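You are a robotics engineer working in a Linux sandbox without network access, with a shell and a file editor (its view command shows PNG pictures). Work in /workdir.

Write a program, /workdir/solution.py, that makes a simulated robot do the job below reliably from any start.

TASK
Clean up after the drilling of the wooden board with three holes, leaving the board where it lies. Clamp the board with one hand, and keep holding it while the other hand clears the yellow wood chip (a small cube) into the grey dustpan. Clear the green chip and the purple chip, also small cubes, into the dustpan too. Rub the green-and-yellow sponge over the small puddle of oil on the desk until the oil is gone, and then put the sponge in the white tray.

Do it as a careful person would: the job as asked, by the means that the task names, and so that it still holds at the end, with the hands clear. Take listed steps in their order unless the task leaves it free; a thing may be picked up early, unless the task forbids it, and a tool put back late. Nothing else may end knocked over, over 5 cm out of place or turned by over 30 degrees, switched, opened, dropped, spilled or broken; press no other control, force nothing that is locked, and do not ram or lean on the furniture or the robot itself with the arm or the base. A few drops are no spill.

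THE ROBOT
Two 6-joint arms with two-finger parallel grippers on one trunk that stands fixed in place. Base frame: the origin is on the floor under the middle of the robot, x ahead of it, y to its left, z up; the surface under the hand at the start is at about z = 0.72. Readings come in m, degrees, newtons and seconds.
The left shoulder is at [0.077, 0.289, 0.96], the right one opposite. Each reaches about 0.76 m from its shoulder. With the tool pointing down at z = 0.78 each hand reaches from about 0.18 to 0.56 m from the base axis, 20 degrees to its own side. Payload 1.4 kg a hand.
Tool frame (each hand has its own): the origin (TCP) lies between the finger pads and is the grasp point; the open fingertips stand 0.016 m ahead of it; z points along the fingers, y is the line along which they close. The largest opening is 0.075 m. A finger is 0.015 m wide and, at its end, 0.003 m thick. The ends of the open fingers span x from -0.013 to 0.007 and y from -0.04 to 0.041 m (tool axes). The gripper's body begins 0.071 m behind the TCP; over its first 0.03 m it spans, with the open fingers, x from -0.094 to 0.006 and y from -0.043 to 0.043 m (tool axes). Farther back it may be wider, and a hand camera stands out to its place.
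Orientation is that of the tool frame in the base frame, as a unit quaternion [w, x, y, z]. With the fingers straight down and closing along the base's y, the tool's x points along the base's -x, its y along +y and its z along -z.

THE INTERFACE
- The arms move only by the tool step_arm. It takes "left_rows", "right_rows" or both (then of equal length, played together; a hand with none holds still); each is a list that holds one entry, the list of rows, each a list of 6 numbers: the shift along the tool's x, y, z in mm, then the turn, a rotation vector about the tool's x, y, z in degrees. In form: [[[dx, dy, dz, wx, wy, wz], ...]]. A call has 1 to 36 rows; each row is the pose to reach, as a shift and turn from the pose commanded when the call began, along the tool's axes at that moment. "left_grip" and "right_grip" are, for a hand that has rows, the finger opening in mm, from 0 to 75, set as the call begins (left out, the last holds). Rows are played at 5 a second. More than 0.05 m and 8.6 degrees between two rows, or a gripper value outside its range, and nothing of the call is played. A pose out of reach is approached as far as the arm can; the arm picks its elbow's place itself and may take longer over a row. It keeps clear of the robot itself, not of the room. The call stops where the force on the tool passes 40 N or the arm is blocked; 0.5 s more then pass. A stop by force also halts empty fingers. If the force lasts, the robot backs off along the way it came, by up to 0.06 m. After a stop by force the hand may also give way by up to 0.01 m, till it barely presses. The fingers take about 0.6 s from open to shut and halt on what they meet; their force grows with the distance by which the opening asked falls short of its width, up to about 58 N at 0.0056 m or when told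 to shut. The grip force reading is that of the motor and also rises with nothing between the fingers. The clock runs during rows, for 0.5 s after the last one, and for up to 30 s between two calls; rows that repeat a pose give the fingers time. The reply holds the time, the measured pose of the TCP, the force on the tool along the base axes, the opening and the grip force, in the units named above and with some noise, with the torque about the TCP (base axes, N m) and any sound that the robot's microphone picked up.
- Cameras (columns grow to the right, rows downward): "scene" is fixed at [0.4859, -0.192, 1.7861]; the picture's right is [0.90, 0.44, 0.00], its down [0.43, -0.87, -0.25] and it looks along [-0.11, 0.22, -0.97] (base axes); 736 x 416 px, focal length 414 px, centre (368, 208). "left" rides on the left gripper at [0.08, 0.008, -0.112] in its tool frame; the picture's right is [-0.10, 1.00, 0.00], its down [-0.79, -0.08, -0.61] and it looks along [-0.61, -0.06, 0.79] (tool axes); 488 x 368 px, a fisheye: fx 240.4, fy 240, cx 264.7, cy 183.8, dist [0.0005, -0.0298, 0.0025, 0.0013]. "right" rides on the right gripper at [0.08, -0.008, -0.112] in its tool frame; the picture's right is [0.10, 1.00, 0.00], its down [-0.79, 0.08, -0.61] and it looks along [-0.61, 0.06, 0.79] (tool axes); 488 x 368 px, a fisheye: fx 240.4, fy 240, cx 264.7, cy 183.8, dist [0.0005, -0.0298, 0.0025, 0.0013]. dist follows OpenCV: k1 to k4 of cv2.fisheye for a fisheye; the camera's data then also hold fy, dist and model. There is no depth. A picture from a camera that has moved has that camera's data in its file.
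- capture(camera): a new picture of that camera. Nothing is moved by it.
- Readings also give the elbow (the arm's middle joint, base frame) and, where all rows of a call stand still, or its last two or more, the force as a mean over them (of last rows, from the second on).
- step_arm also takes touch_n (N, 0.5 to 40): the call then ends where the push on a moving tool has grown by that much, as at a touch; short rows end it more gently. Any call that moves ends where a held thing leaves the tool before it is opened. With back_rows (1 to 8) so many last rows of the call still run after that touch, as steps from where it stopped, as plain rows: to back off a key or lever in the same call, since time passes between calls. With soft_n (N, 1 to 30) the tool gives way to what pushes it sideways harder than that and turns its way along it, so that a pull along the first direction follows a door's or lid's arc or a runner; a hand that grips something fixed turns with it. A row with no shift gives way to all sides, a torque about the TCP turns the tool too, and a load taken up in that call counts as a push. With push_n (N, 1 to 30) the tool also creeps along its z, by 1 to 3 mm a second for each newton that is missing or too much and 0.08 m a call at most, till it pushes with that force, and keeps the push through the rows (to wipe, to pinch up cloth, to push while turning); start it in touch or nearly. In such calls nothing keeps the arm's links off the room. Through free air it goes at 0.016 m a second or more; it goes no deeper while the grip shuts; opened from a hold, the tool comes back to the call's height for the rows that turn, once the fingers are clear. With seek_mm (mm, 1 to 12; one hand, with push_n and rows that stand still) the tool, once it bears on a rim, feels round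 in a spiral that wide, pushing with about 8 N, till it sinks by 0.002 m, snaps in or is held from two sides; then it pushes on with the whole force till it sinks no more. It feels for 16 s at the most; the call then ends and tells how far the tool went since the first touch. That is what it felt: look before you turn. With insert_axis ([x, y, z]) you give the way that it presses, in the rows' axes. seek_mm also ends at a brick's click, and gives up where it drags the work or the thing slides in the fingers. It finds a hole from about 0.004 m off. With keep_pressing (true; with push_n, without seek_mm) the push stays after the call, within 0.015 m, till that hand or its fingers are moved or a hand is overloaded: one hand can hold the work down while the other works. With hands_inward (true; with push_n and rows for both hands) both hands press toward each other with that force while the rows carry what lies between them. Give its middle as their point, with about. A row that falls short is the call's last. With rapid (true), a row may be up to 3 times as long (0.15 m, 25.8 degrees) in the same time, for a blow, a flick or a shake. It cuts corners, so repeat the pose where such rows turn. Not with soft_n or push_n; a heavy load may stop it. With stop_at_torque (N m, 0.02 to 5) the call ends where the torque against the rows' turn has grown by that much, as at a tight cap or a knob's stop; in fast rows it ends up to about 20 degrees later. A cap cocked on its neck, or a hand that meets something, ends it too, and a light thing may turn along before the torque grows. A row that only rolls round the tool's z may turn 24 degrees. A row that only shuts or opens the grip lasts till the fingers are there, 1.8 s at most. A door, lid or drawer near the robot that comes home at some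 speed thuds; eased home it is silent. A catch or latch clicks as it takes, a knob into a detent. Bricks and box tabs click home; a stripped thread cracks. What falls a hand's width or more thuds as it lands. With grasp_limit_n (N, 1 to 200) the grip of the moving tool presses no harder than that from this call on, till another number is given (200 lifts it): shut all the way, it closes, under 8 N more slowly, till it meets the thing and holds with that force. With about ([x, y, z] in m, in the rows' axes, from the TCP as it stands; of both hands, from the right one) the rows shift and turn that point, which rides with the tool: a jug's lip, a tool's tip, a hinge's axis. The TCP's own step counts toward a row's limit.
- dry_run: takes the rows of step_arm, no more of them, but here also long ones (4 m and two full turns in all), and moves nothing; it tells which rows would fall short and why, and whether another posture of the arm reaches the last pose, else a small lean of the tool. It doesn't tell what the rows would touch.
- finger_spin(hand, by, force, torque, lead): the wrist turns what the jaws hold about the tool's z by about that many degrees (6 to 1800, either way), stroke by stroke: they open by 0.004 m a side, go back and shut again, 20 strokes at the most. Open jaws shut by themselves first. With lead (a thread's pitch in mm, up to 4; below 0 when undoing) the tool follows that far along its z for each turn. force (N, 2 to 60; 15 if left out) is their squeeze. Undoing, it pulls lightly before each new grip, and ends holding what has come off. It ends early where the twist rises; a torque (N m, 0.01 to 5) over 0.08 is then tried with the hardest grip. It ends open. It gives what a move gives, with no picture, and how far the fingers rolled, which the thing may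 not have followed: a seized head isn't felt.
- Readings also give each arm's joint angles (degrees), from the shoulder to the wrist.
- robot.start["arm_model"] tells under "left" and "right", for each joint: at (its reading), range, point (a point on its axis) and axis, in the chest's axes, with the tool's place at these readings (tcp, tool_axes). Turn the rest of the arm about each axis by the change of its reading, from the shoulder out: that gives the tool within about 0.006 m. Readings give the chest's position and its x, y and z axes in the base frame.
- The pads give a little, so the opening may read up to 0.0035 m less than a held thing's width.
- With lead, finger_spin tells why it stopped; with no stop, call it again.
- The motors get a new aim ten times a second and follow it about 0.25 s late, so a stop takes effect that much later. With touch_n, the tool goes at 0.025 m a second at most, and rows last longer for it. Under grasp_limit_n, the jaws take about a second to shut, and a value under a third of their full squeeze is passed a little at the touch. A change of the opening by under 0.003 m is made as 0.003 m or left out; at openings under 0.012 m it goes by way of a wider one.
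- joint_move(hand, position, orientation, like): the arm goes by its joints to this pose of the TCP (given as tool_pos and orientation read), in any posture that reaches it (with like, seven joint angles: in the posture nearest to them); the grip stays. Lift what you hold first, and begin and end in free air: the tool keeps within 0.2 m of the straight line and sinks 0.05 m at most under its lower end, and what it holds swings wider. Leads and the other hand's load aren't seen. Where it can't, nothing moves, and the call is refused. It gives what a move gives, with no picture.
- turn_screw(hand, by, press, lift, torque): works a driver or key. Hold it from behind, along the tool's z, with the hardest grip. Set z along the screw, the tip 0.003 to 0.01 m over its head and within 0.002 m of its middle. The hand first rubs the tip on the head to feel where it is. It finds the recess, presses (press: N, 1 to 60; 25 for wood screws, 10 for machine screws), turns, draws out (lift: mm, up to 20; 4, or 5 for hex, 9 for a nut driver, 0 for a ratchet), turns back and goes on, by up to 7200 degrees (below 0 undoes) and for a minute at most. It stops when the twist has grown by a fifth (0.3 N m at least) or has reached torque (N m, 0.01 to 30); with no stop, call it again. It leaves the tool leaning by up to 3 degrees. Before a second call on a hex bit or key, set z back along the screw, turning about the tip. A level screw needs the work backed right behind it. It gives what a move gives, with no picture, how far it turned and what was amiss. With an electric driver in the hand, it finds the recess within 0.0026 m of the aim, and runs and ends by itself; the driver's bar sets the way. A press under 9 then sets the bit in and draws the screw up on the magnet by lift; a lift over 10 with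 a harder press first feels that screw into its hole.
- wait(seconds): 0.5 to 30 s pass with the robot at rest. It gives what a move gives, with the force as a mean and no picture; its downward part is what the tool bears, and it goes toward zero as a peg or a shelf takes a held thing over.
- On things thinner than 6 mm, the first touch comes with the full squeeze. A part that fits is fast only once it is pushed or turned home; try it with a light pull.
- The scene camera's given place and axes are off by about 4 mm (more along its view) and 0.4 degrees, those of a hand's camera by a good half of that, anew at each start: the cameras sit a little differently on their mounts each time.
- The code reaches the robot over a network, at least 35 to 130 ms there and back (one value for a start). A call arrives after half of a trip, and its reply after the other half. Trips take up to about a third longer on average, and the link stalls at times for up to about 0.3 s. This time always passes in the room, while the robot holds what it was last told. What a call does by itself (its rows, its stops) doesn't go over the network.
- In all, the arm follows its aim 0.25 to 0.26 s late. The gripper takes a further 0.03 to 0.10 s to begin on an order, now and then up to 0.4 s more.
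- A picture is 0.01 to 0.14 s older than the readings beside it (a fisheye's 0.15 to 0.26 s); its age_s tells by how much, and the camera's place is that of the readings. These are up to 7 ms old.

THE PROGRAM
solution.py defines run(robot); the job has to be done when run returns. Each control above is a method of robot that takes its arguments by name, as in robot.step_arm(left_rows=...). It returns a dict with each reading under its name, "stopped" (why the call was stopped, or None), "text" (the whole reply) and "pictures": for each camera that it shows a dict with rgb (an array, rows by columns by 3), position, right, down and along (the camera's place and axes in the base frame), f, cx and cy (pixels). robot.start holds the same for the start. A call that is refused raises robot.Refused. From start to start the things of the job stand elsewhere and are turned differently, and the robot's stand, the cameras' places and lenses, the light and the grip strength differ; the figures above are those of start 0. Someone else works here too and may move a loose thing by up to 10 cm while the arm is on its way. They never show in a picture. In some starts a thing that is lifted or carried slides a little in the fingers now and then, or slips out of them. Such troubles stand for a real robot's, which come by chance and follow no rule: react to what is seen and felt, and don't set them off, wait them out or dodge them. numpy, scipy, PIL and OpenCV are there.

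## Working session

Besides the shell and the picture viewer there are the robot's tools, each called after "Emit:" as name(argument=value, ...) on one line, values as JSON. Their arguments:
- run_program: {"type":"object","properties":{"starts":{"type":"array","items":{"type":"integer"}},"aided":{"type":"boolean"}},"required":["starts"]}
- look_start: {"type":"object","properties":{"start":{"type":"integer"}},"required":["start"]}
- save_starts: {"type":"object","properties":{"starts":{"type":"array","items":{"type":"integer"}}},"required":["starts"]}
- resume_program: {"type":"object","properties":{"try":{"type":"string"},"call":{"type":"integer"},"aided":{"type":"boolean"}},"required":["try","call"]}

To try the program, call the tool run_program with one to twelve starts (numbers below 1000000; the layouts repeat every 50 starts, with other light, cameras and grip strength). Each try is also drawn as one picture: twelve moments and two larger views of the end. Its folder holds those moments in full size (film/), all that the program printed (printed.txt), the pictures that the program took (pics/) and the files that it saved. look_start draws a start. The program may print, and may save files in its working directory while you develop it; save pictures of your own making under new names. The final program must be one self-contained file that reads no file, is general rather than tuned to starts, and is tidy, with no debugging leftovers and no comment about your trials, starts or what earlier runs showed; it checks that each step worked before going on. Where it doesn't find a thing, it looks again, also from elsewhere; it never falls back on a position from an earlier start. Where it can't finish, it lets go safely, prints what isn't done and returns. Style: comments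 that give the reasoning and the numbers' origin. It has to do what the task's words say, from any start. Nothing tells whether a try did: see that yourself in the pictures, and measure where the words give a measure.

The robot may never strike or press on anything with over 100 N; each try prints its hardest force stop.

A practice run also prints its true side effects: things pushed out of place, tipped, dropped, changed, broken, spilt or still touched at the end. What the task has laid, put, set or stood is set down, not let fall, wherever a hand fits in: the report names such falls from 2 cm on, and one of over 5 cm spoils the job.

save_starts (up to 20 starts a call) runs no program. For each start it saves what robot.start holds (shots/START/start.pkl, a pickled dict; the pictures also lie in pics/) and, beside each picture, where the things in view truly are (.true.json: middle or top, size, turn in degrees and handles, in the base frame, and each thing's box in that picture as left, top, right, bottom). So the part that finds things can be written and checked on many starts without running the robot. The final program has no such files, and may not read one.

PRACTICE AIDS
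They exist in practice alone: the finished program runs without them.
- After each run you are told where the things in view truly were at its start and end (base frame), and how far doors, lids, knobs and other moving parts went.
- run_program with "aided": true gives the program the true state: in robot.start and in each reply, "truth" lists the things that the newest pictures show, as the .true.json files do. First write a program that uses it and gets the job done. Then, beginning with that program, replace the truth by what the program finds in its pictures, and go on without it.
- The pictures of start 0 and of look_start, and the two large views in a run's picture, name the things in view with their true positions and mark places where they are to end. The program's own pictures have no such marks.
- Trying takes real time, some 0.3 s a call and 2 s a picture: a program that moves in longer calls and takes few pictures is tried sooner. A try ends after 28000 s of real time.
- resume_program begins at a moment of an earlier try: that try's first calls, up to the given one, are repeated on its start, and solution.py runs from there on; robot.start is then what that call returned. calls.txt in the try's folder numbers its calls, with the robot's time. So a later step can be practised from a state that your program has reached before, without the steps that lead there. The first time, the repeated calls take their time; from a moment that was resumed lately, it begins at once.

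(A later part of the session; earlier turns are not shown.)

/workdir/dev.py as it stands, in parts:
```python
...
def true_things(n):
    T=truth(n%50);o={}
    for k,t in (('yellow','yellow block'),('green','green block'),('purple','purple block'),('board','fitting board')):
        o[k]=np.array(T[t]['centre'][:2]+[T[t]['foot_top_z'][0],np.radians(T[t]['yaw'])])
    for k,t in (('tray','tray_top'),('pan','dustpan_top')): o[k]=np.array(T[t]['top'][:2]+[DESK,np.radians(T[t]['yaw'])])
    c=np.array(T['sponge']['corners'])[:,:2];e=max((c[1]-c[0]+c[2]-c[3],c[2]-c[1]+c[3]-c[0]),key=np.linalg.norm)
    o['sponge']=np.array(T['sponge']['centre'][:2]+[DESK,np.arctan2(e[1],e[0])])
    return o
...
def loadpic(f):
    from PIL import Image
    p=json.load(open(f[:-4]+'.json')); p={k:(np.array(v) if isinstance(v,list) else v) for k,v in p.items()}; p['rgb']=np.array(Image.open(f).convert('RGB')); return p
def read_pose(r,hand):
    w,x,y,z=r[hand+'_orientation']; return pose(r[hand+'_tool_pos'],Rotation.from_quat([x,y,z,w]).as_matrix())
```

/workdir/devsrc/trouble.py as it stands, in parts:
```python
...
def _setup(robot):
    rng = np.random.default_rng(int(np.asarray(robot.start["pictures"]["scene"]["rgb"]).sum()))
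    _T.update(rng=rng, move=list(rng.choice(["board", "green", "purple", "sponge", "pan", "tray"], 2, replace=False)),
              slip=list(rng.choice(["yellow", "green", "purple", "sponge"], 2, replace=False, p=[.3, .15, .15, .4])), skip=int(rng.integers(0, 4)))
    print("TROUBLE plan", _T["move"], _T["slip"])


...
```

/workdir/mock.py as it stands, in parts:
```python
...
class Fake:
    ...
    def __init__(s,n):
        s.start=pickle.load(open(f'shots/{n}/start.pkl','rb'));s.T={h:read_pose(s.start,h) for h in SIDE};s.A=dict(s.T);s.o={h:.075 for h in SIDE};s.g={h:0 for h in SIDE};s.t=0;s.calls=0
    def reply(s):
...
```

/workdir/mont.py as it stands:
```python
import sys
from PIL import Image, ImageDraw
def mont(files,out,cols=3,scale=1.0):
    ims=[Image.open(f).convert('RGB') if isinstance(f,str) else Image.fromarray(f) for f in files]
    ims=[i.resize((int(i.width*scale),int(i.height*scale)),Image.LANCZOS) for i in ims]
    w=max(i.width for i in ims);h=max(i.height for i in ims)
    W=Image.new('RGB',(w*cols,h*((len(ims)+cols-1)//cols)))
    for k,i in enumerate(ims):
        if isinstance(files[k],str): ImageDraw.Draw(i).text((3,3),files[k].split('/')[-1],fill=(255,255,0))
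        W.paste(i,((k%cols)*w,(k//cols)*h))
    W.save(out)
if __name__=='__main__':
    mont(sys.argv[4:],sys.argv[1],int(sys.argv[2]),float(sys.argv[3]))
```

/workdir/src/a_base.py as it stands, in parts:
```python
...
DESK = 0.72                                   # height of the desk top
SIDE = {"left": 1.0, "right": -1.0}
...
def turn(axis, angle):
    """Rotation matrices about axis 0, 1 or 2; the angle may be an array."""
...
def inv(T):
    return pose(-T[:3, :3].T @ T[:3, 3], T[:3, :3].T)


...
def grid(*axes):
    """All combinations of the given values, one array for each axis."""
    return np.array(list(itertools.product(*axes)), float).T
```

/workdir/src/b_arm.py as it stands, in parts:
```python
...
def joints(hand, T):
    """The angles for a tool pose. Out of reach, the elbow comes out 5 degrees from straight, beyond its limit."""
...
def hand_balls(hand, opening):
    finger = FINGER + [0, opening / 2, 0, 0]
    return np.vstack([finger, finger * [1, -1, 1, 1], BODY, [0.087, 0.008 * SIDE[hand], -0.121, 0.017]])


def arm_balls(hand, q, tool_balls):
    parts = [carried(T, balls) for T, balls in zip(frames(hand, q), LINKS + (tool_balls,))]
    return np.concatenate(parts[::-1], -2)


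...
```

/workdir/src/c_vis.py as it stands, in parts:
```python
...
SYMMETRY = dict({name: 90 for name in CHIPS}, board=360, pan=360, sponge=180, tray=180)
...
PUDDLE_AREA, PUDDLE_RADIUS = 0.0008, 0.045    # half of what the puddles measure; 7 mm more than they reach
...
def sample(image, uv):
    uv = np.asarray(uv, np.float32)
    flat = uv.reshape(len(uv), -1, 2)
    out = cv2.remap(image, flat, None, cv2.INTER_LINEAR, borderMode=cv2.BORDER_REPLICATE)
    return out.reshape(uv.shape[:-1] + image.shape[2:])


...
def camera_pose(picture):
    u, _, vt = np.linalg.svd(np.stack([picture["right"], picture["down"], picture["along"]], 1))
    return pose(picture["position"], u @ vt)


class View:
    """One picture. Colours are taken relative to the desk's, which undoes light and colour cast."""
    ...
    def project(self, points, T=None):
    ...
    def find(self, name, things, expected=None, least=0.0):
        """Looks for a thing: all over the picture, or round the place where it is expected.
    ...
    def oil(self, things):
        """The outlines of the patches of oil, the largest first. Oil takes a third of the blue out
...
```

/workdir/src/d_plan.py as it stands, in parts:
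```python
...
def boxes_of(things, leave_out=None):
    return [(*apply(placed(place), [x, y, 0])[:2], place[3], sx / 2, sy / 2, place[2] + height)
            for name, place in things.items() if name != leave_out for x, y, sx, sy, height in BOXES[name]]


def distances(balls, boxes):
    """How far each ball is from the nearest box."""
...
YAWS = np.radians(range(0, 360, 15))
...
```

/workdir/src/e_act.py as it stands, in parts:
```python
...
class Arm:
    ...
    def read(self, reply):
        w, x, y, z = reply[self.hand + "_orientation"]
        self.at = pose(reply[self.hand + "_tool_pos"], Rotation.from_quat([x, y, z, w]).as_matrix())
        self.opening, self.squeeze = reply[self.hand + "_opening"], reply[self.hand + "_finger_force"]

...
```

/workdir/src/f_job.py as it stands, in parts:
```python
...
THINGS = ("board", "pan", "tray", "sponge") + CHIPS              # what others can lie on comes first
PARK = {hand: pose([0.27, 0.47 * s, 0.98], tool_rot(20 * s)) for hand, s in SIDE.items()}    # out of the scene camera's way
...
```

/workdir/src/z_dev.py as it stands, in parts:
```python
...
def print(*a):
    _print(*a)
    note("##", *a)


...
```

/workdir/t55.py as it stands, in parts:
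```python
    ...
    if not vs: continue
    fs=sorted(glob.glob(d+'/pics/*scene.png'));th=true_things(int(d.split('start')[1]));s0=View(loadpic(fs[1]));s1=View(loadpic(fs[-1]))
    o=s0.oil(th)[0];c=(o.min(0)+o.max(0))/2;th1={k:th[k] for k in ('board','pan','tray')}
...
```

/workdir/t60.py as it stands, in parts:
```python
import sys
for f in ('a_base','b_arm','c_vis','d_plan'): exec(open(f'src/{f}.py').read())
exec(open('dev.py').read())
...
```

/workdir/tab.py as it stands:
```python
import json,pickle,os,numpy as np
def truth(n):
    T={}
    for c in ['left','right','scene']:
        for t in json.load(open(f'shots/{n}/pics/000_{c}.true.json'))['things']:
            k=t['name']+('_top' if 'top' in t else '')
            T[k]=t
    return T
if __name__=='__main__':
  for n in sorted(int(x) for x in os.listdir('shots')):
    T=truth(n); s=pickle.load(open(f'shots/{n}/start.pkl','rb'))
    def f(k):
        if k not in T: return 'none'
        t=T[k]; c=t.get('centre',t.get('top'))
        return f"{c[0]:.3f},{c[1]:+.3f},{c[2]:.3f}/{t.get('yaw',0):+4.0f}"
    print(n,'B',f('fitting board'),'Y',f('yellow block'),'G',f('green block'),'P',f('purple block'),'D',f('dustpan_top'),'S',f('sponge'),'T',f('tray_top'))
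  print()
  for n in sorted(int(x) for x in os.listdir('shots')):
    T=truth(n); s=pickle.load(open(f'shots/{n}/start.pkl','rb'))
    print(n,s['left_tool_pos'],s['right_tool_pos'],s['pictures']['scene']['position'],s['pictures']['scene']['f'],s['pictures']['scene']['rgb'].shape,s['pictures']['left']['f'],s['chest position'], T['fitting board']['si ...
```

```bash
cd /workdir && export OMP_NUM_THREADS=1 OPENBLAS_NUM_THREADS=1 && cat > t61.py <<'E'
"""builds oilset.pkl: (tag, layout, picture, arm balls, things found)"""
import sys,os
for f in ('a_base','b_arm','c_vis','d_plan','e_act','f_job'): exec(open(f'src/{f}.py').read())
exec(open('dev.py').read())
from multiprocessing import Pool
def one(item):
    tag,n=item
    if tag.startswith('shots'):
        s=pickle.load(open(tag+'/start.pkl','rb'));pic=s['pictures']['scene'];P={h:read_pose(s,h) for h in SIDE}
    else:
        pic=loadpic(tag);P=PARK
    balls=np.vstack([arm_balls(h,joints(h,P[h]),hand_balls(h,0.075)) for h in SIDE])
    v=View(pic,balls);th={}
    for name in THINGS:
        f=v.find(name,th)
        if f: th[name]=f[0]
    return tag,n,{k:pic[k] for k in pic},balls,th
items=[(f'shots/{n}',int(n)) for n in os.listdir('shots')]
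seen=set()
for d in sorted(glob.glob('runs/*'))[::-1]:
    n=int(d.split('start')[1]);fs=sorted(glob.glob(d+'/pics/*scene.png'))
    if n in seen or len(fs)<2 or int(os.path.basename(fs[1])[:3])>6 or int(d[5:8])<8: continue
    seen.add(n);items.append((fs[1],n))
out=Pool(2).map(one,items)
pickle.dump(out,open('oilset.pkl','wb'))
print(len(out))
bad=0
for tag,n,pic,balls,th in out:
    T=true_things(n);msg=[]
    for k in THINGS:
        if k not in th:
            if tag.startswith('runs'): msg.append(k+' unseen')
        else:
            d=np.linalg.norm(th[k][:2]-T[k][:2]);p=SYMMETRY[k];a=(np.degrees(th[k][3]-T[k][3])+p/2)%p-p/2
            if k=='pan': d=0 if d<0.06 else d
            if d>0.03 or abs(a)>12: msg.append(f'{k} {d*1000:.0f} {a:.0f}')
    if msg: print(tag,msg)
E
time python t61.py
```

```text
250
shots/1078 ['board 106 178']
shots/1070 ['tray 564 -49']
shots/35 ['tray 35 89']
shots/1057 ['tray 30 90']
shots/1064 ['board 107 -180', 'tray 553 61']
shots/1059 ['board 271 176']
shots/1005 ['tray 526 22']
shots/1058 ['tray 546 -79']
shots/1037 ['tray 25 90']
shots/49 ['board 349 151']
shots/1052 ['tray 39 -1']
shots/1004 ['tray 584 6']
shots/1054 ['board 38 177']
shots/1049 ['tray 813 77']
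shots/15 ['board 110 178', 'tray 519 89', 'green 350 -42']
shots/1026 ['tray 541 -38']
shots/1060 ['board 58 178']
shots/4 ['board 88 -38']
shots/40 ['board 113 -180', 'tray 37 -89']
shots/1017 ['board 244 87']
shots/1 ['board 109 180']
real	1m5.137s
user	2m5.496s
sys	0m1.013s
```

```bash
cd /workdir && export OMP_NUM_THREADS=1 OPENBLAS_NUM_THREADS=1 && cat > t62.py <<'E'
import sys,os
for f in ('a_base','b_arm','c_vis','d_plan','e_act','f_job'): exec(open(f'src/{f}.py').read())
exec(open('dev.py').read())
S=pickle.load(open('oilset.pkl','rb'))
res=[]
for tag,n,pic,balls,th in S:
    v=View(pic,balls)
    o=[p for p in v.oil(th) if cv2.contourArea(p)>PUDDLE_AREA]
    res.append([(p.min(0)+p.max(0))/2 for p in o])
G={}
for L in range(50):
    pts=[r[0] for r,s in zip(res,S) if s[1]%50==L and r]
    G[L]=np.median(pts,0) if pts else None
    if G[L] is None or len(pts)<2: print('few',L,pts)
pickle.dump(G,open('oiltruth.pkl','wb'))
A=np.array([g for g in G.values() if g is not None]);print(A.min(0),A.max(0))
ims=[];nv=0
for r,(tag,n,pic,balls,th) in zip(res,S):
    g=G[n%50]
    if g is None: continue
    v=View(pic,balls)
    vis=sample(v.open,v.project(np.c_[g+0.03*turn(2,YAWS)[:,:2,0],0*YAWS+DESK])).mean()
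    nv+=vis>0.95
    wrong=[p for p in r if np.linalg.norm(p-g)>0.03]
    if wrong or (vis>0.95 and not r): print(tag,'vis %.2f'%vis,r,g)
print(nv)
E
time python t62.py
```

```text
[ 0.288 -0.138] [ 0.402 -0.022]
shots/1064 vis 1.00 [] [ 0.35  -0.077]
shots/1005 vis 0.91 [array([ 0.482, -0.311], dtype=float32), array([ 0.357, -0.079], dtype=float32)] [ 0.353 -0.08 ]
shots/1089 vis 1.00 [] [ 0.352 -0.081]
shots/49 vis 0.00 [array([ 0.507, -0.371], dtype=float32)] [ 0.353 -0.133]
shots/1052 vis 0.38 [array([ 0.535, -0.376], dtype=float32)] [ 0.349 -0.138]
shots/1055 vis 1.00 [] [ 0.353 -0.08 ]
shots/0 vis 0.99 [array([ 0.541, -0.333], dtype=float32), array([ 0.362, -0.079], dtype=float32)] [ 0.361 -0.078]
shots/1007 vis 1.00 [] [ 0.356 -0.078]
shots/1066 vis 1.00 [] [ 0.351 -0.033]
shots/1 vis 1.00 [array([ 0.349, -0.034], dtype=float32), array([0.534, 0.129], dtype=float32)] [ 0.349 -0.034]
runs/033_start450/pics/004_scene.png vis 1.00 [] [ 0.361 -0.078]
runs/033_start447/pics/004_scene.png vis 1.00 [array([ 0.307, -0.081], dtype=float32), array([0.496, 0.455], dtype=float32)] [ 0.3   -0.081]
runs/022_start30/pics/004_scene.png vis 1.00 [] [ 0.399 -0.082]
203
real	0m23.208s
user	0m23.038s
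sys	0m0.244s
```

```bash
cd /workdir && export OMP_NUM_THREADS=1 OPENBLAS_NUM_THREADS=1 && cat > t63.py <<'E'
import sys,os
for f in ('a_base','b_arm','c_vis','d_plan','e_act','f_job'): exec(open(f'src/{f}.py').read())
exec(open('dev.py').read())
S=pickle.load(open('oilset.pkl','rb'));G=pickle.load(open('oiltruth.pkl','rb'))
ims=[]
for tag,n,pic,balls,th in S:
    v=View(pic,balls);g=G[n%50]
    vis=sample(v.open,v.project(np.c_[g+0.03*turn(2,YAWS)[:,:2,0],0*YAWS+DESK])).mean()
    if vis<0.95: continue
    u,w=v.project([*g,DESK]).astype(int)
    im=np.ascontiguousarray(cv2.resize(v.rgb[max(w-20,0):w+20,max(u-22,0):u+22],(88,80),interpolation=cv2.INTER_CUBIC))
    cv2.putText(im,str(n),(1,9),0,0.33,(255,0,0));ims.append(im)
mont(ims,'v/m.png',17,1)
E
python t63.py
```

```text
(no output)
```

View /workdir/v/m.png

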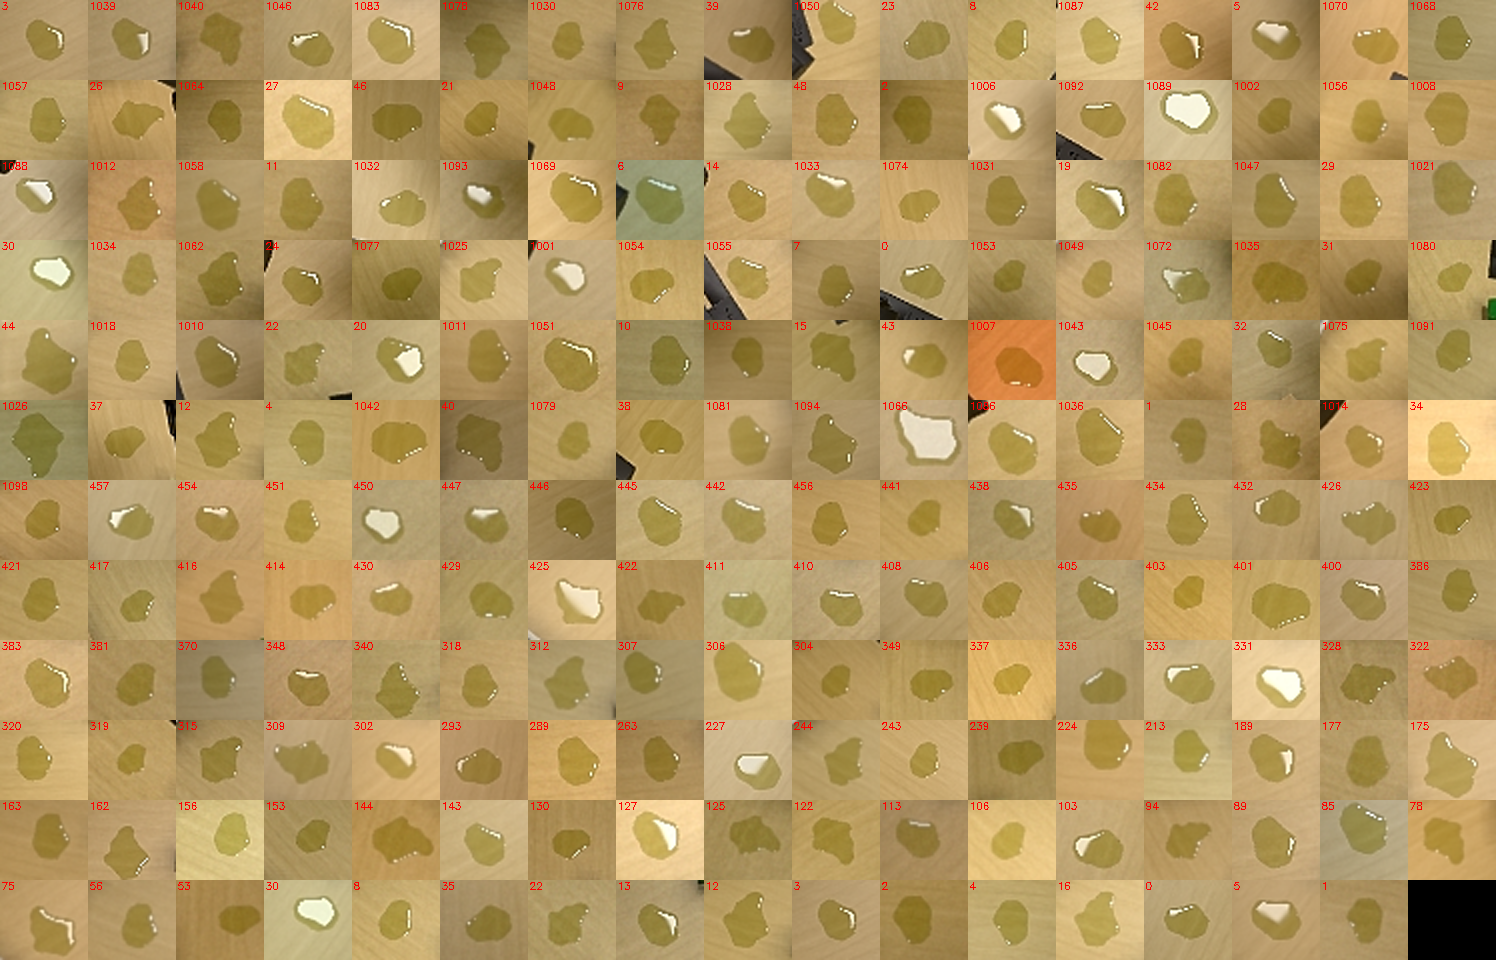

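```bash
cd /workdir && export OMP_NUM_THREADS=1 OPENBLAS_NUM_THREADS=1 && cat > t64.py <<'E'
import sys,os
for f in ('a_base','b_arm','c_vis','d_plan','e_act','f_job'): exec(open(f'src/{f}.py').read())
exec(open('dev.py').read())
rows=[]
for n in sorted(map(int,os.listdir('shots'))):
    s=pickle.load(open(f'shots/{n}/start.pkl','rb'));th=true_things(n)
    for cam in ('scene','left','right'):
        pic=s['pictures'][cam]
        if cam=='scene':
            balls=np.vstack([arm_balls(h,joints(h,read_pose(s,h)),hand_balls(h,0.075)) for h in SIDE]);v=View(pic,balls)
        else:
            v=View(pic,mount=inv(read_pose(s,cam))@camera_pose(pic),opening=0.075)
        xy=grid(np.arange(0.3,0.7,0.01),np.arange(-0.3,0.4,0.01)).T
        P=np.c_[xy,np.full(len(xy),DESK)]
        ok=distances(np.c_[P,0*P[:,0]],boxes_of(th))>0.03
        at=(P-[*th['pan'][:2],DESK]);ok&=np.linalg.norm(at,axis=1)>0.17
        uv=v.project(P[ok]);uv=uv[sample(v.open,uv)>0.99]
        raw=np.median(sample(v.rgb.astype(np.float32),uv),0);rel=np.median(sample(v.image.astype(np.float32),uv),0)
        rows.append((n,cam,*raw,raw[0]/raw[1],raw[0]/raw[2],np.log(rel[0]/rel[1]),np.log(rel[2]/rel[1]),np.log(rel[1])))
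A=np.array([r[2:] for r in rows])
print(np.percentile(A,[0,1,5,50,95,99,100],axis=0))
for r in rows:
    if not(0.95<r[5]<1.42 and 1.45<r[6]<3.2) or abs(r[7])>0.05 or abs(r[8])>0.15: print(r[:2],np.array(r[2:]))
E
python t64.py; python mont.py v/m.png 3 0.66 shots/1007/pics/000_{scene,left,right}.png shots/6/pics/000_{scene,left,right}.png
```

```text
[[112.938  93.172  47.861   1.005   1.492  -0.03   -0.363  -0.107]
 [131.94  109.806  61.786   1.094   1.609  -0.026  -0.088  -0.079]
 [140.356 117.549  66.148   1.131   1.735  -0.017  -0.051  -0.049]
 [168.646 141.008  85.389   1.193   1.98   -0.005  -0.001   0.02 ]
 [200.538 170.719 109.358   1.25    2.236   0.005   0.052   0.075]
 [219.488 183.385 121.932   1.285   2.411   0.008   0.082   0.103]
 [252.141 212.127 133.382   1.643   3.369   0.133   0.101   0.182]]
(1007, 'scene') [216.555 131.769  64.271   1.643   3.369   0.133  -0.363   0.182]
```

View /workdir/v/m.png

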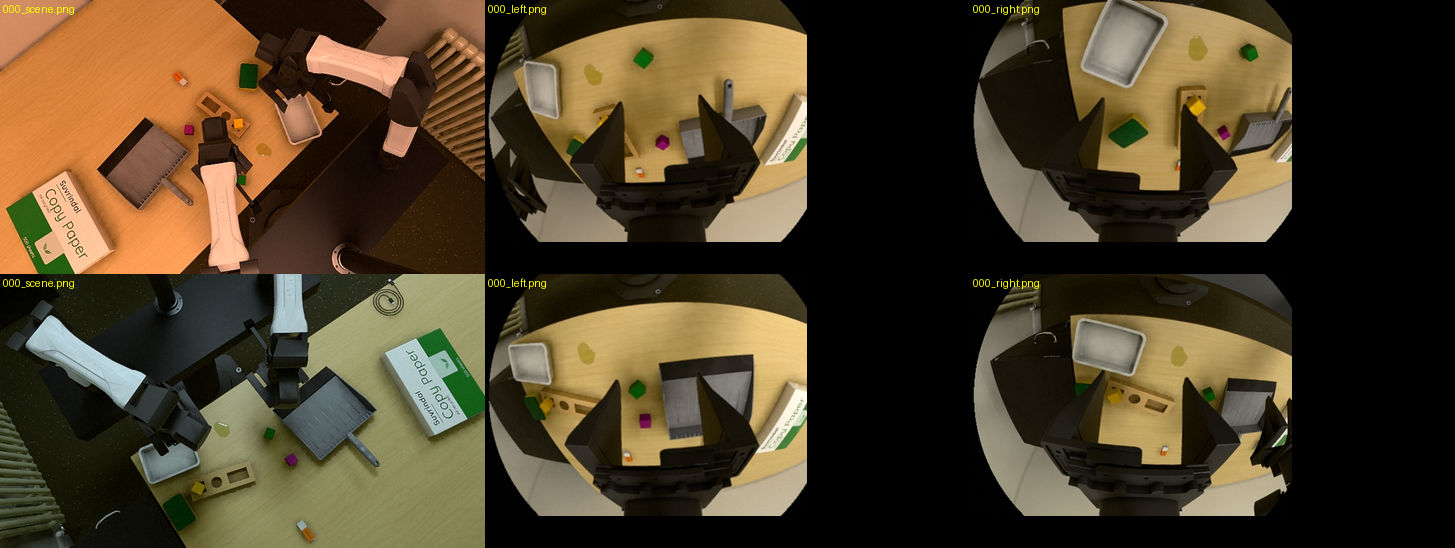

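```bash
cd /workdir && export OMP_NUM_THREADS=1 OPENBLAS_NUM_THREADS=1 && cat > t65.py <<'E'
import sys,os
for f in ('a_base','b_arm','c_vis','d_plan','e_act','f_job'): exec(open(f'src/{f}.py').read())
exec(open('dev.py').read())
from multiprocessing import Pool
s=pickle.load(open('shots/0/start.pkl','rb'))
M={h:inv(read_pose(s,h))@camera_pose(s['pictures'][h]) for h in SIDE}
def one(f):
    cam=f.split('_')[-1][:-4];pic=loadpic(f)
    v=View(pic) if cam=='scene' else View(pic,mount=M[cam],opening=0.06)
    image=cv2.GaussianBlur(v.rgb.astype(np.float32),(0,0),0.8)+2
    old=(image/v.image)[100,100]
    uv=v.project(grid(np.arange(0.28,0.9,0.02),np.arange(-0.3,0.5,0.02),[DESK]).T)
    c=sample(image,uv)[sample(v.open,uv)>0.99]
    c=c[c[:,1]>70]
    if len(c)<5: return f,len(c),9,9,9,9
    w=np.log(c[:,0]/c[:,2]);k=(w>np.percentile(w,50))&(w<np.percentile(w,90))
    a=np.median(c[k],0);r,g,b=np.moveaxis(image/a,-1,0)
    wood=(v.open>0)&(image[...,1]>70)&(np.abs(np.log(r/g))<0.25)&(r>0.68*b)&(r<1.75*b)
    new=np.median(image[wood],0)
    d=np.log(new/old);e=np.log(a/old)
    return f,len(c),d[0]-d[1],d[2]-d[1],d[1],e[2]-e[1]
fs=[f for f in sorted(glob.glob('runs/0[23]*/pics/*.png')) if os.path.exists(f[:-4]+'.json')][::2]
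R=Pool(2).map(one,fs)
A=np.array([r[1:] for r in R]);print(len(A));print(np.percentile(A,[0,0.1,1,50,99,99.9,100],axis=0))
for r in R:
    if abs(r[3])>0.04: print(r)
E
time python t65.py
```

```text
1810
[[  52.      -0.076   -0.692   -0.562   -0.852]
 [  77.034   -0.073   -0.572   -0.467   -0.606]
 [ 122.      -0.047   -0.234   -0.127   -0.256]
 [ 483.       0.      -0.      -0.      -0.013]
 [1162.       0.07     0.077    0.05     0.092]
 [1203.764    0.125    0.182    0.106    0.14 ]
 [1210.       0.13     0.257    0.117    0.205]]
('runs/021_start12/pics/000_left.png', 554, np.float32(0.002721386), np.float32(-0.041673318), np.float32(0.009286069), np.float32(-0.07339713))
('runs/021_start12/pics/020_left.png', 276, np.float32(0.12506136), np.float32(-0.34868306), np.float32(-0.15444535), np.float32(-0.42835665))
('runs/021_start12/pics/036_left.png', 589, np.float32(0.07208032), np.float32(-0.08004842), np.float32(0.0044756955), np.float32(-0.10552062))
('runs/021_start12/pics/060_left.png', 207, np.float32(0.011388347), np.float32(-0.040295754), np.float32(-0.032484468), np.float32(-0.08993342))
('runs/021_start12/pics/081_left.png', 411, np.float32(0.033625152), np.float32(-0.06458822), np.float32(-0.0032651026), np.float32(-0.08302966))
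('runs/021_start12/pics/104_right.png', 544, np.float32(-0.017548293), np.float32(0.043242402), np.float32(0.08835361), np.float32(0.064937785))
('runs/021_start12/pics/110_left.png', 221, np.float32(0.018681454), np.float32(-0.08896487), np.float32(-0.04540243), np.float32(-0.07440926))
('runs/021_start12/pics/122_left.png', 575, np.float32(-0.0020697042), np.float32(-0.060742904), np.float32(0.023703769), np.float32(-0.06983997))
('runs/021_start13/pics/079_right.png', 399, np.float32(-0.056476317), np.float32(0.16263567), np.float32(0.077671885), np.float32(0.09226805))
('runs/021_start22/pics/008_left.png', 258, np.float32(0.094304115), np.float32(-0.40569374), np.float32(-0.38592973), np.float32(-0.4301188))
('runs/021_start22/pics/019_right.png', 483, np.float32(-0.06318337), np.float32(0.1686486), np.float32(-0.013760697), np.float32(0.03163109))
('runs/021_start22/pics/041_right.png', 815, np.float32(-0.07510568), np.float32(0.19304112), np.float32(0.06530494), np.float32(0.08698365))
('runs/021_start30/pics/065_left.png', 108, np.float32(0.01523765), np.float32(-0.13476197), np.float32(-0.04376161), np.float32(-0.18770869))
('runs/021_start30/pics/094_left.png', 215, np.float32(0.007652076), np.float32(-0.057632707), np.float32(0.013771519), np.float32(-0.056093644))
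('runs/022_start53/pics/000_right.png', 662, np.float32(-0.003124524), np.float32(-0.13234705), np.float32(0.050608616), np.float32(-0.16398287))
('runs/022_start53/pics/057_right.png', 475, np.float32(0.02791826), np.float32(-0.15753399), np.float32(0.024904236), np.float32(-0.15677735))
('runs/022_start53/pics/066_left.png', 322, np.float32(0.08450294), np.float32(-0.2204479), np.float32(-0.14649427), np.float32(-0.23915389))
('runs/022_start53/pics/083_right.png', 574, np.float32(0.0598796), np.float32(-0.116542004), np.float32(0.025955526), np.float32(-0.14341663))
('runs/022_start53/pics/093_right.png', 596, np.float32(0.07930302), np.float32(-0.17197378), np.float32(0.03280537), np.float32(-0.18531457))
('runs/022_start53/pics/117_right.png', 444, np.float32(0.036548123), np.float32(-0.18533668), np.float32(0.03211365), np.float32(-0.16184425))
('runs/022_start53/pics/134_left.png', 303, np.float32(0.036501117), np.float32(-0.04130949), np.float32(-0.0080097765), np.float32(-0.007242849))
('runs/022_start53/pics/144_left.png', 556, np.float32(0.039232723), np.float32(-0.043377247), np.float32(0.0040939576), np.float32(-0.03529391))
('runs/022_start53/pics/180_left.png', 400, np.float32(0.02987418), np.float32(-0.0445625), np.float32(-0.04307152), np.float32(-0.05472818))
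('runs/022_start53/pics/191_left.png', 365, np.float32(0.05349049), np.float32(-0.09838191), np.float32(-0.03878865), np.float32(-0.09707805))
('runs/022_start53/pics/206_left.png', 394, np.float32(0.045474365), np.float32(-0.11366053), np.float32(-0.022927286), np.float32(-0.12100893))
('runs/022_start53/pics/228_right.png', 392, np.float32(-0.0014834721), np.float32(-0.0722165), np.float32(0.023206895), np.float32(-0.066523224))
('runs/022_start53/pics/237_right.png', 327, np.float32(0.0010569068), np.float32(-0.07205804), np.float32(0.0090159215), np.float32(-0.097066835))
('runs/022_start53/pics/249_right.png', 136, np.float32(0.0982221), np.float32(-0.16327739), np.float32(0.1165792), np.float32(-0.117716104))
('runs/022_start53/pics/258_right.png', 246, np.float32(0.02391781), np.float32(-0.10590719), np.float32(0.07240342), np.float32(-0.044469535))
('runs/022_start53/pics/263_right.png', 604, np.float32(0.08255777), np.float32(-0.16500586), np.float32(0.030405033), np.float32(-0.16697697))
('runs/022_start53/pics/274_left.png', 272, np.float32(0.0861784), np.float32(-0.17032889), np.float32(-0.09063985), np.float32(-0.21721143))
('runs/022_start53/pics/281_left.png', 319, np.float32(0.08129938), np.float32(-0.13846639), np.float32(-0.07827758), np.float32(-0.13934302))
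('runs/022_start53/pics/288_left.png', 330, np.float32(0.045785066), np.float32(-0.10963017), np.float32(-0.05801629), np.float32(-0.06388251))
('runs/022_start53/pics/299_right.png', 627, np.float32(0.050373074), np.float32(-0.3326095), np.float32(-0.0682861), np.float32(-0.27792808))
('runs/022_start53/pics/310_left.png', 297, np.float32(0.030691052), np.float32(-0.07218318), np.float32(-0.028447548), np.float32(-0.091738224))
('runs/022_start53/pics/333_right.png', 563, np.float32(0.035357058), np.float32(-0.05688663), np.float32(-0.005193164), np.float32(-0.1143651))
('runs/022_start53/pics/369_left.png', 433, np.float32(0.012944464), np.float32(-0.051362038), np.float32(0.0065130815), np.float32(-0.019916188))
('runs/022_start53/pics/415_right.png', 498, np.float32(0.00978869), np.float32(-0.07370103), np.float32(0.0040673637), np.float32(-0.049496233))
('runs/022_start75/pics/008_right.png', 453, np.float32(-0.046201184), np.float32(0.05889946), np.float32(0.0086804675), np.float32(0.017559994))
('runs/022_start75/pics/094_right.png', 340, np.float32(-0.040291138), np.float32(0.04590399), np.float32(0.013742359), np.float32(0.0038052388))
('runs/022_start75/pics/110_right.png', 632, np.float32(-0.009249245), np.float32(0.046102736), np.float32(-0.009099512), np.float32(0.019295711))
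('runs/022_start78/pics/022_left.png', 515, np.float32(0.02528832), np.float32(-0.09142436), np.float32(-0.027536986), np.float32(0.067157775))
('runs/022_start78/pics/033_left.png', 418, np.float32(-0.057435106), np.float32(0.12703712), np.float32(-0.0063526523), np.float32(-0.055536684))
('runs/022_start78/pics/037_left.png', 548, np.float32(-0.0536173), np.float32(0.05030171), np.float32(0.10099805), np.float32(-0.029331319))
('runs/022_start78/pics/045_left.png', 357, np.float32(-0.0574888), np.float32(0.123815596), np.float32(0.01360513), np.float32(-0.055212505))
('runs/022_start85/pics/021_right.png', 720, np.float32(-0.04096643), np.float32(0.08319979), np.float32(0.020338206), np.float32(0.029153608))
('runs/022_start85/pics/044_right.png', 578, np.float32(-0.043860264), np.float32(0.10305448), np.float32(0.05784669), np.float32(0.041353673))
('runs/022_start85/pics/093_left.png', 682, np.float32(-0.063541636), np.float32(0.05045925), np.float32(-0.029441563), np.float32(-0.0002485998))
('runs/022_start85/pics/134_left.png', 622, np.float32(-0.04741896), np.float32(0.14764045), np.float32(0.10532214), np.float32(0.073525056))
('runs/022_start89/pics/115_right.png', 432, np.float32(-0.045751546), np.float32(0.05728923), np.float32(0.01410621), np.float32(0.015498407))
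('runs/023_start103/pics/000_left.png', 566, np.float32(0.0028957175), np.float32(-0.07563788), np.float32(0.015450076), np.float32(-0.11845654))
('runs/023_start103/pics/019_left.png', 352, np.float32(0.049774416), np.float32(-0.25526705), np.float32(-0.018171383), np.float32(-0.21223205))
('runs/023_start103/pics/063_right.png', 482, np.float32(-0.04011374), np.float32(0.052068785), np.float32(0.0127034485), np.float32(0.0070309453))
('runs/023_start103/pics/093_left.png', 323, np.float32(0.0696639), np.float32(-0.33514073), np.float32(-0.09510463), np.float32(-0.2989151))
('runs/023_start103/pics/154_left.png', 436, np.float32(0.004324585), np.float32(-0.058260284), np.float32(0.009967672), np.float32(-0.071159676))
('runs/023_start103/pics/163_left.png', 294, np.float32(0.05648487), np.float32(-0.12516505), np.float32(-0.03856462), np.float32(-0.026952848))
('runs/023_start103/pics/172_left.png', 369, np.float32(0.018105462), np.float32(-0.041877374), np.float32(0.015429766), np.float32(-0.049607046))
('runs/023_start103/pics/190_left.png', 280, np.float32(0.009718072), np.float32(-0.1780428), np.float32(0.013380609), np.float32(-0.10351606))
('runs/023_start103/pics/204_left.png', 506, np.float32(0.012782098), np.float32(-0.054811142), np.float32(0.01046102), np.float32(-0.08723878))
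('runs/023_start113/pics/076_right.png', 429, np.float32(-0.027413337), np.float32(0.06881464), np.float32(0.022570973), np.float32(0.0054567903))
('runs/023_start113/pics/105_left.png', 228, np.float32(0.0031480175), np.float32(-0.050469622), np.float32(0.020800661), np.float32(-0.10753012))
('runs/023_start122/pics/029_left.png', 225, np.float32(0.12688813), np.float32(-0.6566583), np.float32(-0.56193435), np.float32(-0.60968465))
('runs/023_start122/pics/059_right.png', 493, np.float32(-0.01551695), np.float32(0.046923157), np.float32(0.015961025), np.float32(-0.034062136))
('runs/023_start122/pics/079_right.png', 354, np.float32(-0.018695774), np.float32(0.07706384), np.float32(0.044974852), np.float32(-0.047566846))
('runs/023_start125/pics/000_right.png', 667, np.float32(-0.00021522492), np.float32(-0.06549439), np.float32(0.014162743), np.float32(-0.05657111))
('runs/023_start125/pics/011_right.png', 669, np.float32(0.12954545), np.float32(-0.55216813), np.float32(-0.46461162), np.float32(-0.6057245))
('runs/023_start125/pics/021_right.png', 549, np.float32(0.0119488565), np.float32(-0.08562096), np.float32(0.009470419), np.float32(-0.05685782))
('runs/023_start125/pics/107_right.png', 293, np.float32(0.04526609), np.float32(-0.30365366), np.float32(-0.061270792), np.float32(-0.22840846))
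('runs/023_start125/pics/152_right.png', 439, np.float32(0.0361101), np.float32(-0.081096694), np.float32(0.017202456), np.float32(-0.04547894))
('runs/023_start125/pics/170_right.png', 706, np.float32(0.0106727835), np.float32(-0.12608656), np.float32(0.030717215), np.float32(-0.10932386))
('runs/023_start125/pics/176_right.png', 362, np.float32(0.023681123), np.float32(-0.0540637), np.float32(-0.04661963), np.float32(-0.1004432))
('runs/023_start125/pics/198_right.png', 234, np.float32(0.0028409269), np.float32(-0.04199525), np.float32(0.016320081), np.float32(-0.05756703))
('runs/023_start125/pics/207_right.png', 114, np.float32(0.0067376867), np.float32(-0.045841254), np.float32(0.027245872), np.float32(-0.08579239))
('runs/023_start127/pics/178_left.png', 271, np.float32(0.007860422), np.float32(-0.046631306), np.float32(0.003591399), np.float32(-0.07991622))
('runs/023_start130/pics/019_left.png', 332, np.float32(0.043309305), np.float32(-0.05348598), np.float32(-0.041043203), np.float32(-0.13684835))
('runs/023_start130/pics/036_left.png', 304, np.float32(0.009076596), np.float32(-0.048919976), np.float32(-0.0008581982), np.float32(-0.08106427))
('runs/023_start130/pics/118_left.png', 299, np.float32(0.02847698), np.float32(-0.13662407), np.float32(-0.08215669), np.float32(-0.068826795))
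('runs/023_start130/pics/136_left.png', 255, np.float32(0.010251719), np.float32(-0.054859422), np.float32(-0.0042428253), np.float32(-0.09773388))
('runs/023_start130/pics/161_right.png', 412, np.float32(-0.051839303), np.float32(0.054085318), np.float32(0.03288346), np.float32(0.035783026))
('runs/023_start143/pics/007_right.png', 762, np.float32(-0.02097381), np.float32(0.041641984), np.float32(0.004502397), np.float32(-0.0029676603))
('runs/023_start143/pics/077_left.png', 307, np.float32(-0.067825675), np.float32(0.06945795), np.float32(0.0213747), np.float32(0.032245345))
('runs/023_start143/pics/086_left.png', 300, np.float32(-0.060241807), np.float32(0.14832693), np.float32(0.057314157), np.float32(0.07433385))
('runs/025_start175/pics/008_right.png', 447, np.float32(-0.07001378), np.float32(0.14755718), np.float32(0.023183482), np.float32(0.037170157))
('runs/025_start175/pics/083_right.png', 365, np.float32(-0.036592834), np.float32(0.094315186), np.float32(0.03908002), np.float32(0.048893638))
('runs/025_start189/pics/095_right.png', 365, np.float32(-0.045426164), np.float32(0.064920336), np.float32(0.04506203), np.float32(0.056746975))
('runs/027_start213/pics/084_right.png', 388, np.float32(-0.019257646), np.float32(0.06109707), np.float32(0.040996812), np.float32(0.09846255))
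('runs/028_start263/pics/080_right.png', 410, np.float32(-0.02655485), np.float32(0.059248082), np.float32(0.023023665), np.float32(0.06732104))
('runs/028_start293/pics/022_left.png', 332, np.float32(0.020318603), np.float32(-0.048757955), np.float32(-0.0479505), np.float32(-0.16450699))
('runs/028_start293/pics/083_left.png', 281, np.float32(-0.018461555), np.float32(0.13557045), np.float32(0.11009064), np.float32(0.20267421))
('runs/029_start319/pics/000_left.png', 543, np.float32(0.0032190839), np.float32(-0.044973094), np.float32(0.005378183), np.float32(-0.106224395))
('runs/029_start319/pics/018_left.png', 350, np.float32(0.020232644), np.float32(-0.068611376), np.float32(-0.025811614), np.float32(-0.071921736))
('runs/029_start319/pics/030_left.png', 150, np.float32(0.05843419), np.float32(-0.14114678), np.float32(-0.0051714755), np.float32(-0.18524465))
('runs/029_start319/pics/055_left.png', 485, np.float32(0.031711575), np.float32(-0.07845406), np.float32(0.0053401203), np.float32(-0.016978338))
('runs/029_start319/pics/074_left.png', 345, np.float32(0.0145477215), np.float32(-0.083964504), np.float32(-0.0029542528), np.float32(-0.084539264))
('runs/029_start319/pics/107_left.png', 537, np.float32(0.054466218), np.float32(-0.1001697), np.float32(-0.0313157), np.float32(-0.03400486))
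('runs/029_start319/pics/120_left.png', 261, np.float32(0.073688954), np.float32(-0.10464484), np.float32(-0.0074838796), np.float32(-0.119399436))
('runs/029_start319/pics/139_right.png', 228, np.float32(0.006023133), np.float32(-0.046746112), np.float32(-0.024098618), np.float32(-0.049848646))
('runs/029_start320/pics/000_right.png', 655, np.float32(-0.0067765266), np.float32(-0.091806), np.float32(0.051760036), np.float32(-0.100596935))
('runs/029_start320/pics/023_left.png', 522, np.float32(0.021794558), np.float32(-0.07828722), np.float32(-0.09633375), np.float32(-0.1938396))
('runs/029_start320/pics/035_left.png', 648, np.float32(0.021037996), np.float32(-0.2548758), np.float32(-0.23564264), np.float32(-0.28587097))
('runs/029_start320/pics/109_left.png', 501, np.float32(0.043689318), np.float32(-0.0533489), np.float32(0.0042450796), np.float32(-0.047812868))
('runs/029_start320/pics/146_right.png', 303, np.float32(0.032965537), np.float32(-0.06425607), np.float32(0.034296464), np.float32(-0.04845856))
('runs/029_start322/pics/027_left.png', 197, np.float32(0.07456367), np.float32(-0.43901488), np.float32(-0.30937663), np.float32(-0.49059817))
('runs/029_start322/pics/059_left.png', 159, np.float32(0.0450259), np.float32(-0.25844973), np.float32(-0.27746105), np.float32(-0.2796343))
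('runs/029_start328/pics/049_left.png', 104, np.float32(0.015225034), np.float32(-0.07346558), np.float32(-0.001368863), np.float32(-0.084478386))
('runs/029_start336/pics/011_right.png', 380, np.float32(-0.029602129), np.float32(0.04901444), np.float32(0.030900428), np.float32(0.07084548))
('runs/029_start336/pics/085_left.png', 271, np.float32(0.002704978), np.float32(-0.05064571), np.float32(-0.07433417), np.float32(-0.09448267))
('runs/029_start337/pics/000_scene.png', 1145, np.float32(0.023571607), np.float32(-0.04103166), np.float32(0.01257632), np.float32(-0.042302016))
('runs/029_start337/pics/007_right.png', 480, np.float32(0.029427735), np.float32(-0.11468352), np.float32(0.019683627), np.float32(-0.15038413))
('runs/029_start337/pics/017_left.png', 256, np.float32(0.06292716), np.float32(-0.22636664), np.float32(-0.29607785), np.float32(-0.3378852))
('runs/029_start337/pics/041_scene.png', 1069, np.float32(0.023118043), np.float32(-0.04777758), np.float32(0.016479218), np.float32(-0.0455898))
('runs/029_start337/pics/099_scene.png', 1139, np.float32(0.022920934), np.float32(-0.04423482), np.float32(0.0153664965), np.float32(-0.04310757))
('runs/029_start337/pics/130_right.png', 114, np.float32(0.075529456), np.float32(-0.10088392), np.float32(0.0803749), np.float32(-0.10518427))
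('runs/029_start337/pics/139_scene.png', 1137, np.float32(0.022806775), np.float32(-0.042673275), np.float32(0.01463817), np.float32(-0.03798511))
('runs/029_start349/pics/000_right.png', 581, np.float32(0.0020378372), np.float32(-0.06391328), np.float32(0.01046102), np.float32(-0.07955159))
('runs/029_start349/pics/010_right.png', 252, np.float32(0.016417786), np.float32(-0.06406907), np.float32(0.014803092), np.float32(-0.061698895))
('runs/029_start349/pics/022_left.png', 205, np.float32(0.015017733), np.float32(-0.124741316), np.float32(-0.11290595), np.float32(-0.07347538))
('runs/029_start349/pics/115_right.png', 629, np.float32(0.014697881), np.float32(-0.04742968), np.float32(0.0032128876), np.float32(-0.043174375))
('runs/029_start349/pics/169_right.png', 309, np.float32(0.0021731146), np.float32(-0.07348673), np.float32(0.036095954), np.float32(-0.1163031))
('runs/030_start304/pics/021_left.png', 537, np.float32(0.12191421), np.float32(-0.6920426), np.float32(-0.47520745), np.float32(-0.8521145))
('runs/030_start304/pics/038_left.png', 221, np.float32(0.047854166), np.float32(-0.17597106), np.float32(-0.012435005), np.float32(-0.22723708))
('runs/030_start304/pics/050_left.png', 174, np.float32(0.030335262), np.float32(-0.097559884), np.float32(-0.03983226), np.float32(-0.112516746))
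('runs/030_start304/pics/062_left.png', 197, np.float32(0.029370949), np.float32(-0.06071489), np.float32(-0.008740063), np.float32(-0.11164275))
('runs/030_start304/pics/084_left.png', 363, np.float32(0.073180445), np.float32(-0.20716228), np.float32(-0.076064035), np.float32(-0.09123785))
('runs/030_start304/pics/100_left.png', 492, np.float32(0.011108989), np.float32(-0.15527244), np.float32(0.009056207), np.float32(-0.14136481))
('runs/030_start306/pics/017_left.png', 289, np.float32(0.03508106), np.float32(-0.29894555), np.float32(-0.14120755), np.float32(-0.3975496))
('runs/030_start306/pics/044_left.png', 165, np.float32(0.046441853), np.float32(-0.06393446), np.float32(-0.12819459), np.float32(-0.15880847))
('runs/030_start306/pics/130_right.png', 591, np.float32(-0.07234386), np.float32(0.25710538), np.float32(0.07311139), np.float32(0.121584326))
('runs/030_start307/pics/031_left.png', 354, np.float32(0.0074028894), np.float32(-0.06366155), np.float32(-0.0659465), np.float32(-0.094576925))
('runs/030_start312/pics/008_right.png', 590, np.float32(-0.07176885), np.float32(0.11962822), np.float32(0.006884782), np.float32(0.041658193))
('runs/030_start348/pics/023_left.png', 422, np.float32(0.0064785704), np.float32(-0.05897817), np.float32(-0.08211243), np.float32(-0.22443084))
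('runs/030_start381/pics/018_left.png', 240, np.float32(-0.0035384744), np.float32(-0.22147517), np.float32(-0.04204161), np.float32(-0.25805566))
('runs/030_start383/pics/022_left.png', 518, np.float32(0.052957118), np.float32(-0.2493645), np.float32(-0.3166415), np.float32(-0.35345525))
('runs/030_start386/pics/081_left.png', 309, np.float32(-0.0029709637), np.float32(-0.120071396), np.float32(-0.15932743), np.float32(-0.1817597))
('runs/031_start400/pics/022_left.png', 320, np.float32(0.0921509), np.float32(-0.37883484), np.float32(-0.3691877), np.float32(-0.32140064))
('runs/031_start400/pics/038_left.png', 469, np.float32(-0.027969563), np.float32(0.05446717), np.float32(-0.013293376), np.float32(-0.010776894))
('runs/031_start405/pics/055_left.png', 329, np.float32(0.010956287), np.float32(-0.043769695), np.float32(-0.009020058), np.float32(-0.015004568))
('runs/031_start406/pics/036_left.png', 162, np.float32(0.016673876), np.float32(-0.04081511), np.float32(-0.013118587), np.float32(-0.041394487))
('runs/031_start410/pics/093_right.png', 260, np.float32(-0.00014395267), np.float32(0.052054312), np.float32(-0.024296407), np.float32(0.025546942))
('runs/031_start411/pics/108_right.png', 407, np.float32(-0.0008316282), np.float32(0.05898374), np.float32(-0.010785419), np.float32(-0.03750883))
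('runs/031_start422/pics/022_left.png', 261, np.float32(0.06630623), np.float32(-0.4024334), np.float32(-0.31649148), np.float32(-0.55084276))
('runs/031_start422/pics/170_right.png', 453, np.float32(-0.075892664), np.float32(0.11810596), np.float32(0.002043185), np.float32(0.04756632))
('runs/031_start425/pics/008_right.png', 442, np.float32(-0.05117498), np.float32(0.076613195), np.float32(0.028724192), np.float32(0.005840875))
('runs/031_start425/pics/081_right.png', 360, np.float32(-0.044005804), np.float32(0.17971437), np.float32(0.04061571), np.float32(0.06961815))
('runs/031_start430/pics/086_right.png', 382, np.float32(-0.032920968), np.float32(0.055004045), np.float32(0.007238828), np.float32(0.02168078))
('runs/031_start430/pics/106_right.png', 713, np.float32(-0.03739179), np.float32(0.10240711), np.float32(-0.018238273), np.float32(0.046013914))
('runs/032_start414/pics/136_right.png', 514, np.float32(-0.07022972), np.float32(0.09896562), np.float32(0.0016144587), np.float32(0.06257135))
('runs/032_start421/pics/017_left.png', 537, np.float32(-0.0498548), np.float32(0.049266282), np.float32(0.0072184703), np.float32(0.028621959))
('runs/032_start426/pics/018_left.png', 324, np.float32(0.06973007), np.float32(-0.2345308), np.float32(-0.34702814), np.float32(-0.34983853))
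('runs/032_start426/pics/031_left.png', 529, np.float32(0.08879316), np.float32(-0.2425032), np.float32(-0.41125938), np.float32(-0.39298624))
('runs/032_start432/pics/022_left.png', 279, np.float32(0.029594302), np.float32(-0.08760944), np.float32(-0.09349801), np.float32(-0.23063901))
('runs/032_start438/pics/000_left.png', 552, np.float32(0.0021927152), np.float32(-0.05251623), np.float32(0.008812465), np.float32(-0.12038789))
('runs/032_start438/pics/018_left.png', 370, np.float32(0.058209587), np.float32(-0.09718692), np.float32(-0.0044511533), np.float32(-0.16596308))
('runs/032_start438/pics/029_left.png', 546, np.float32(0.027798232), np.float32(-0.06047579), np.float32(0.012720869), np.float32(-0.112146884))
('runs/032_start438/pics/052_left.png', 138, np.float32(0.0049956683), np.float32(-0.07618906), np.float32(-0.027670378), np.float32(-0.114248514))
('runs/032_start438/pics/077_left.png', 434, np.float32(0.037334092), np.float32(-0.14949667), np.float32(-0.02476401), np.float32(-0.10897606))
('runs/032_start438/pics/090_left.png', 425, np.float32(0.01588629), np.float32(-0.046675533), np.float32(0.017921189), np.float32(-0.056580767))
('runs/032_start456/pics/023_left.png', 343, np.float32(0.019130647), np.float32(-0.2710914), np.float32(-0.1367307), np.float32(-0.3507411))
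('runs/032_start456/pics/058_left.png', 121, np.float32(0.042666435), np.float32(-0.04133212), np.float32(-0.1024097), np.float32(-0.15913321))
('runs/033_start442/pics/113_left.png', 491, np.float32(-0.02918503), np.float32(0.07326906), np.float32(0.07368829), np.float32(0.09065953))
('runs/033_start450/pics/056_left.png', 141, np.float32(0.0052201394), np.float32(-0.05588686), np.float32(-0.024234239), np.float32(-0.17318878))
('runs/033_start451/pics/000_right.png', 607, np.float32(0.0018803403), np.float32(-0.046110034), np.float32(0.01762385), np.float32(-0.073891774))
('runs/033_start454/pics/000_right.png', 531, np.float32(-0.00078446046), np.float32(-0.045992747), np.float32(0.028776895), np.float32(-0.06300695))
('runs/033_start454/pics/047_left.png', 403, np.float32(0.013988023), np.float32(-0.05658745), np.float32(-0.013796472), np.float32(-0.05267869))
('runs/033_start454/pics/059_left.png', 192, np.float32(0.0014729146), np.float32(-0.040019505), np.float32(-0.01707154), np.float32(-0.08382364))
('runs/033_start454/pics/140_right.png', 362, np.float32(0.0042461953), np.float32(-0.08215059), np.float32(0.006856959), np.float32(-0.09854628))
real	0m27.668s
user	0m40.396s
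sys	0m8.762s
```

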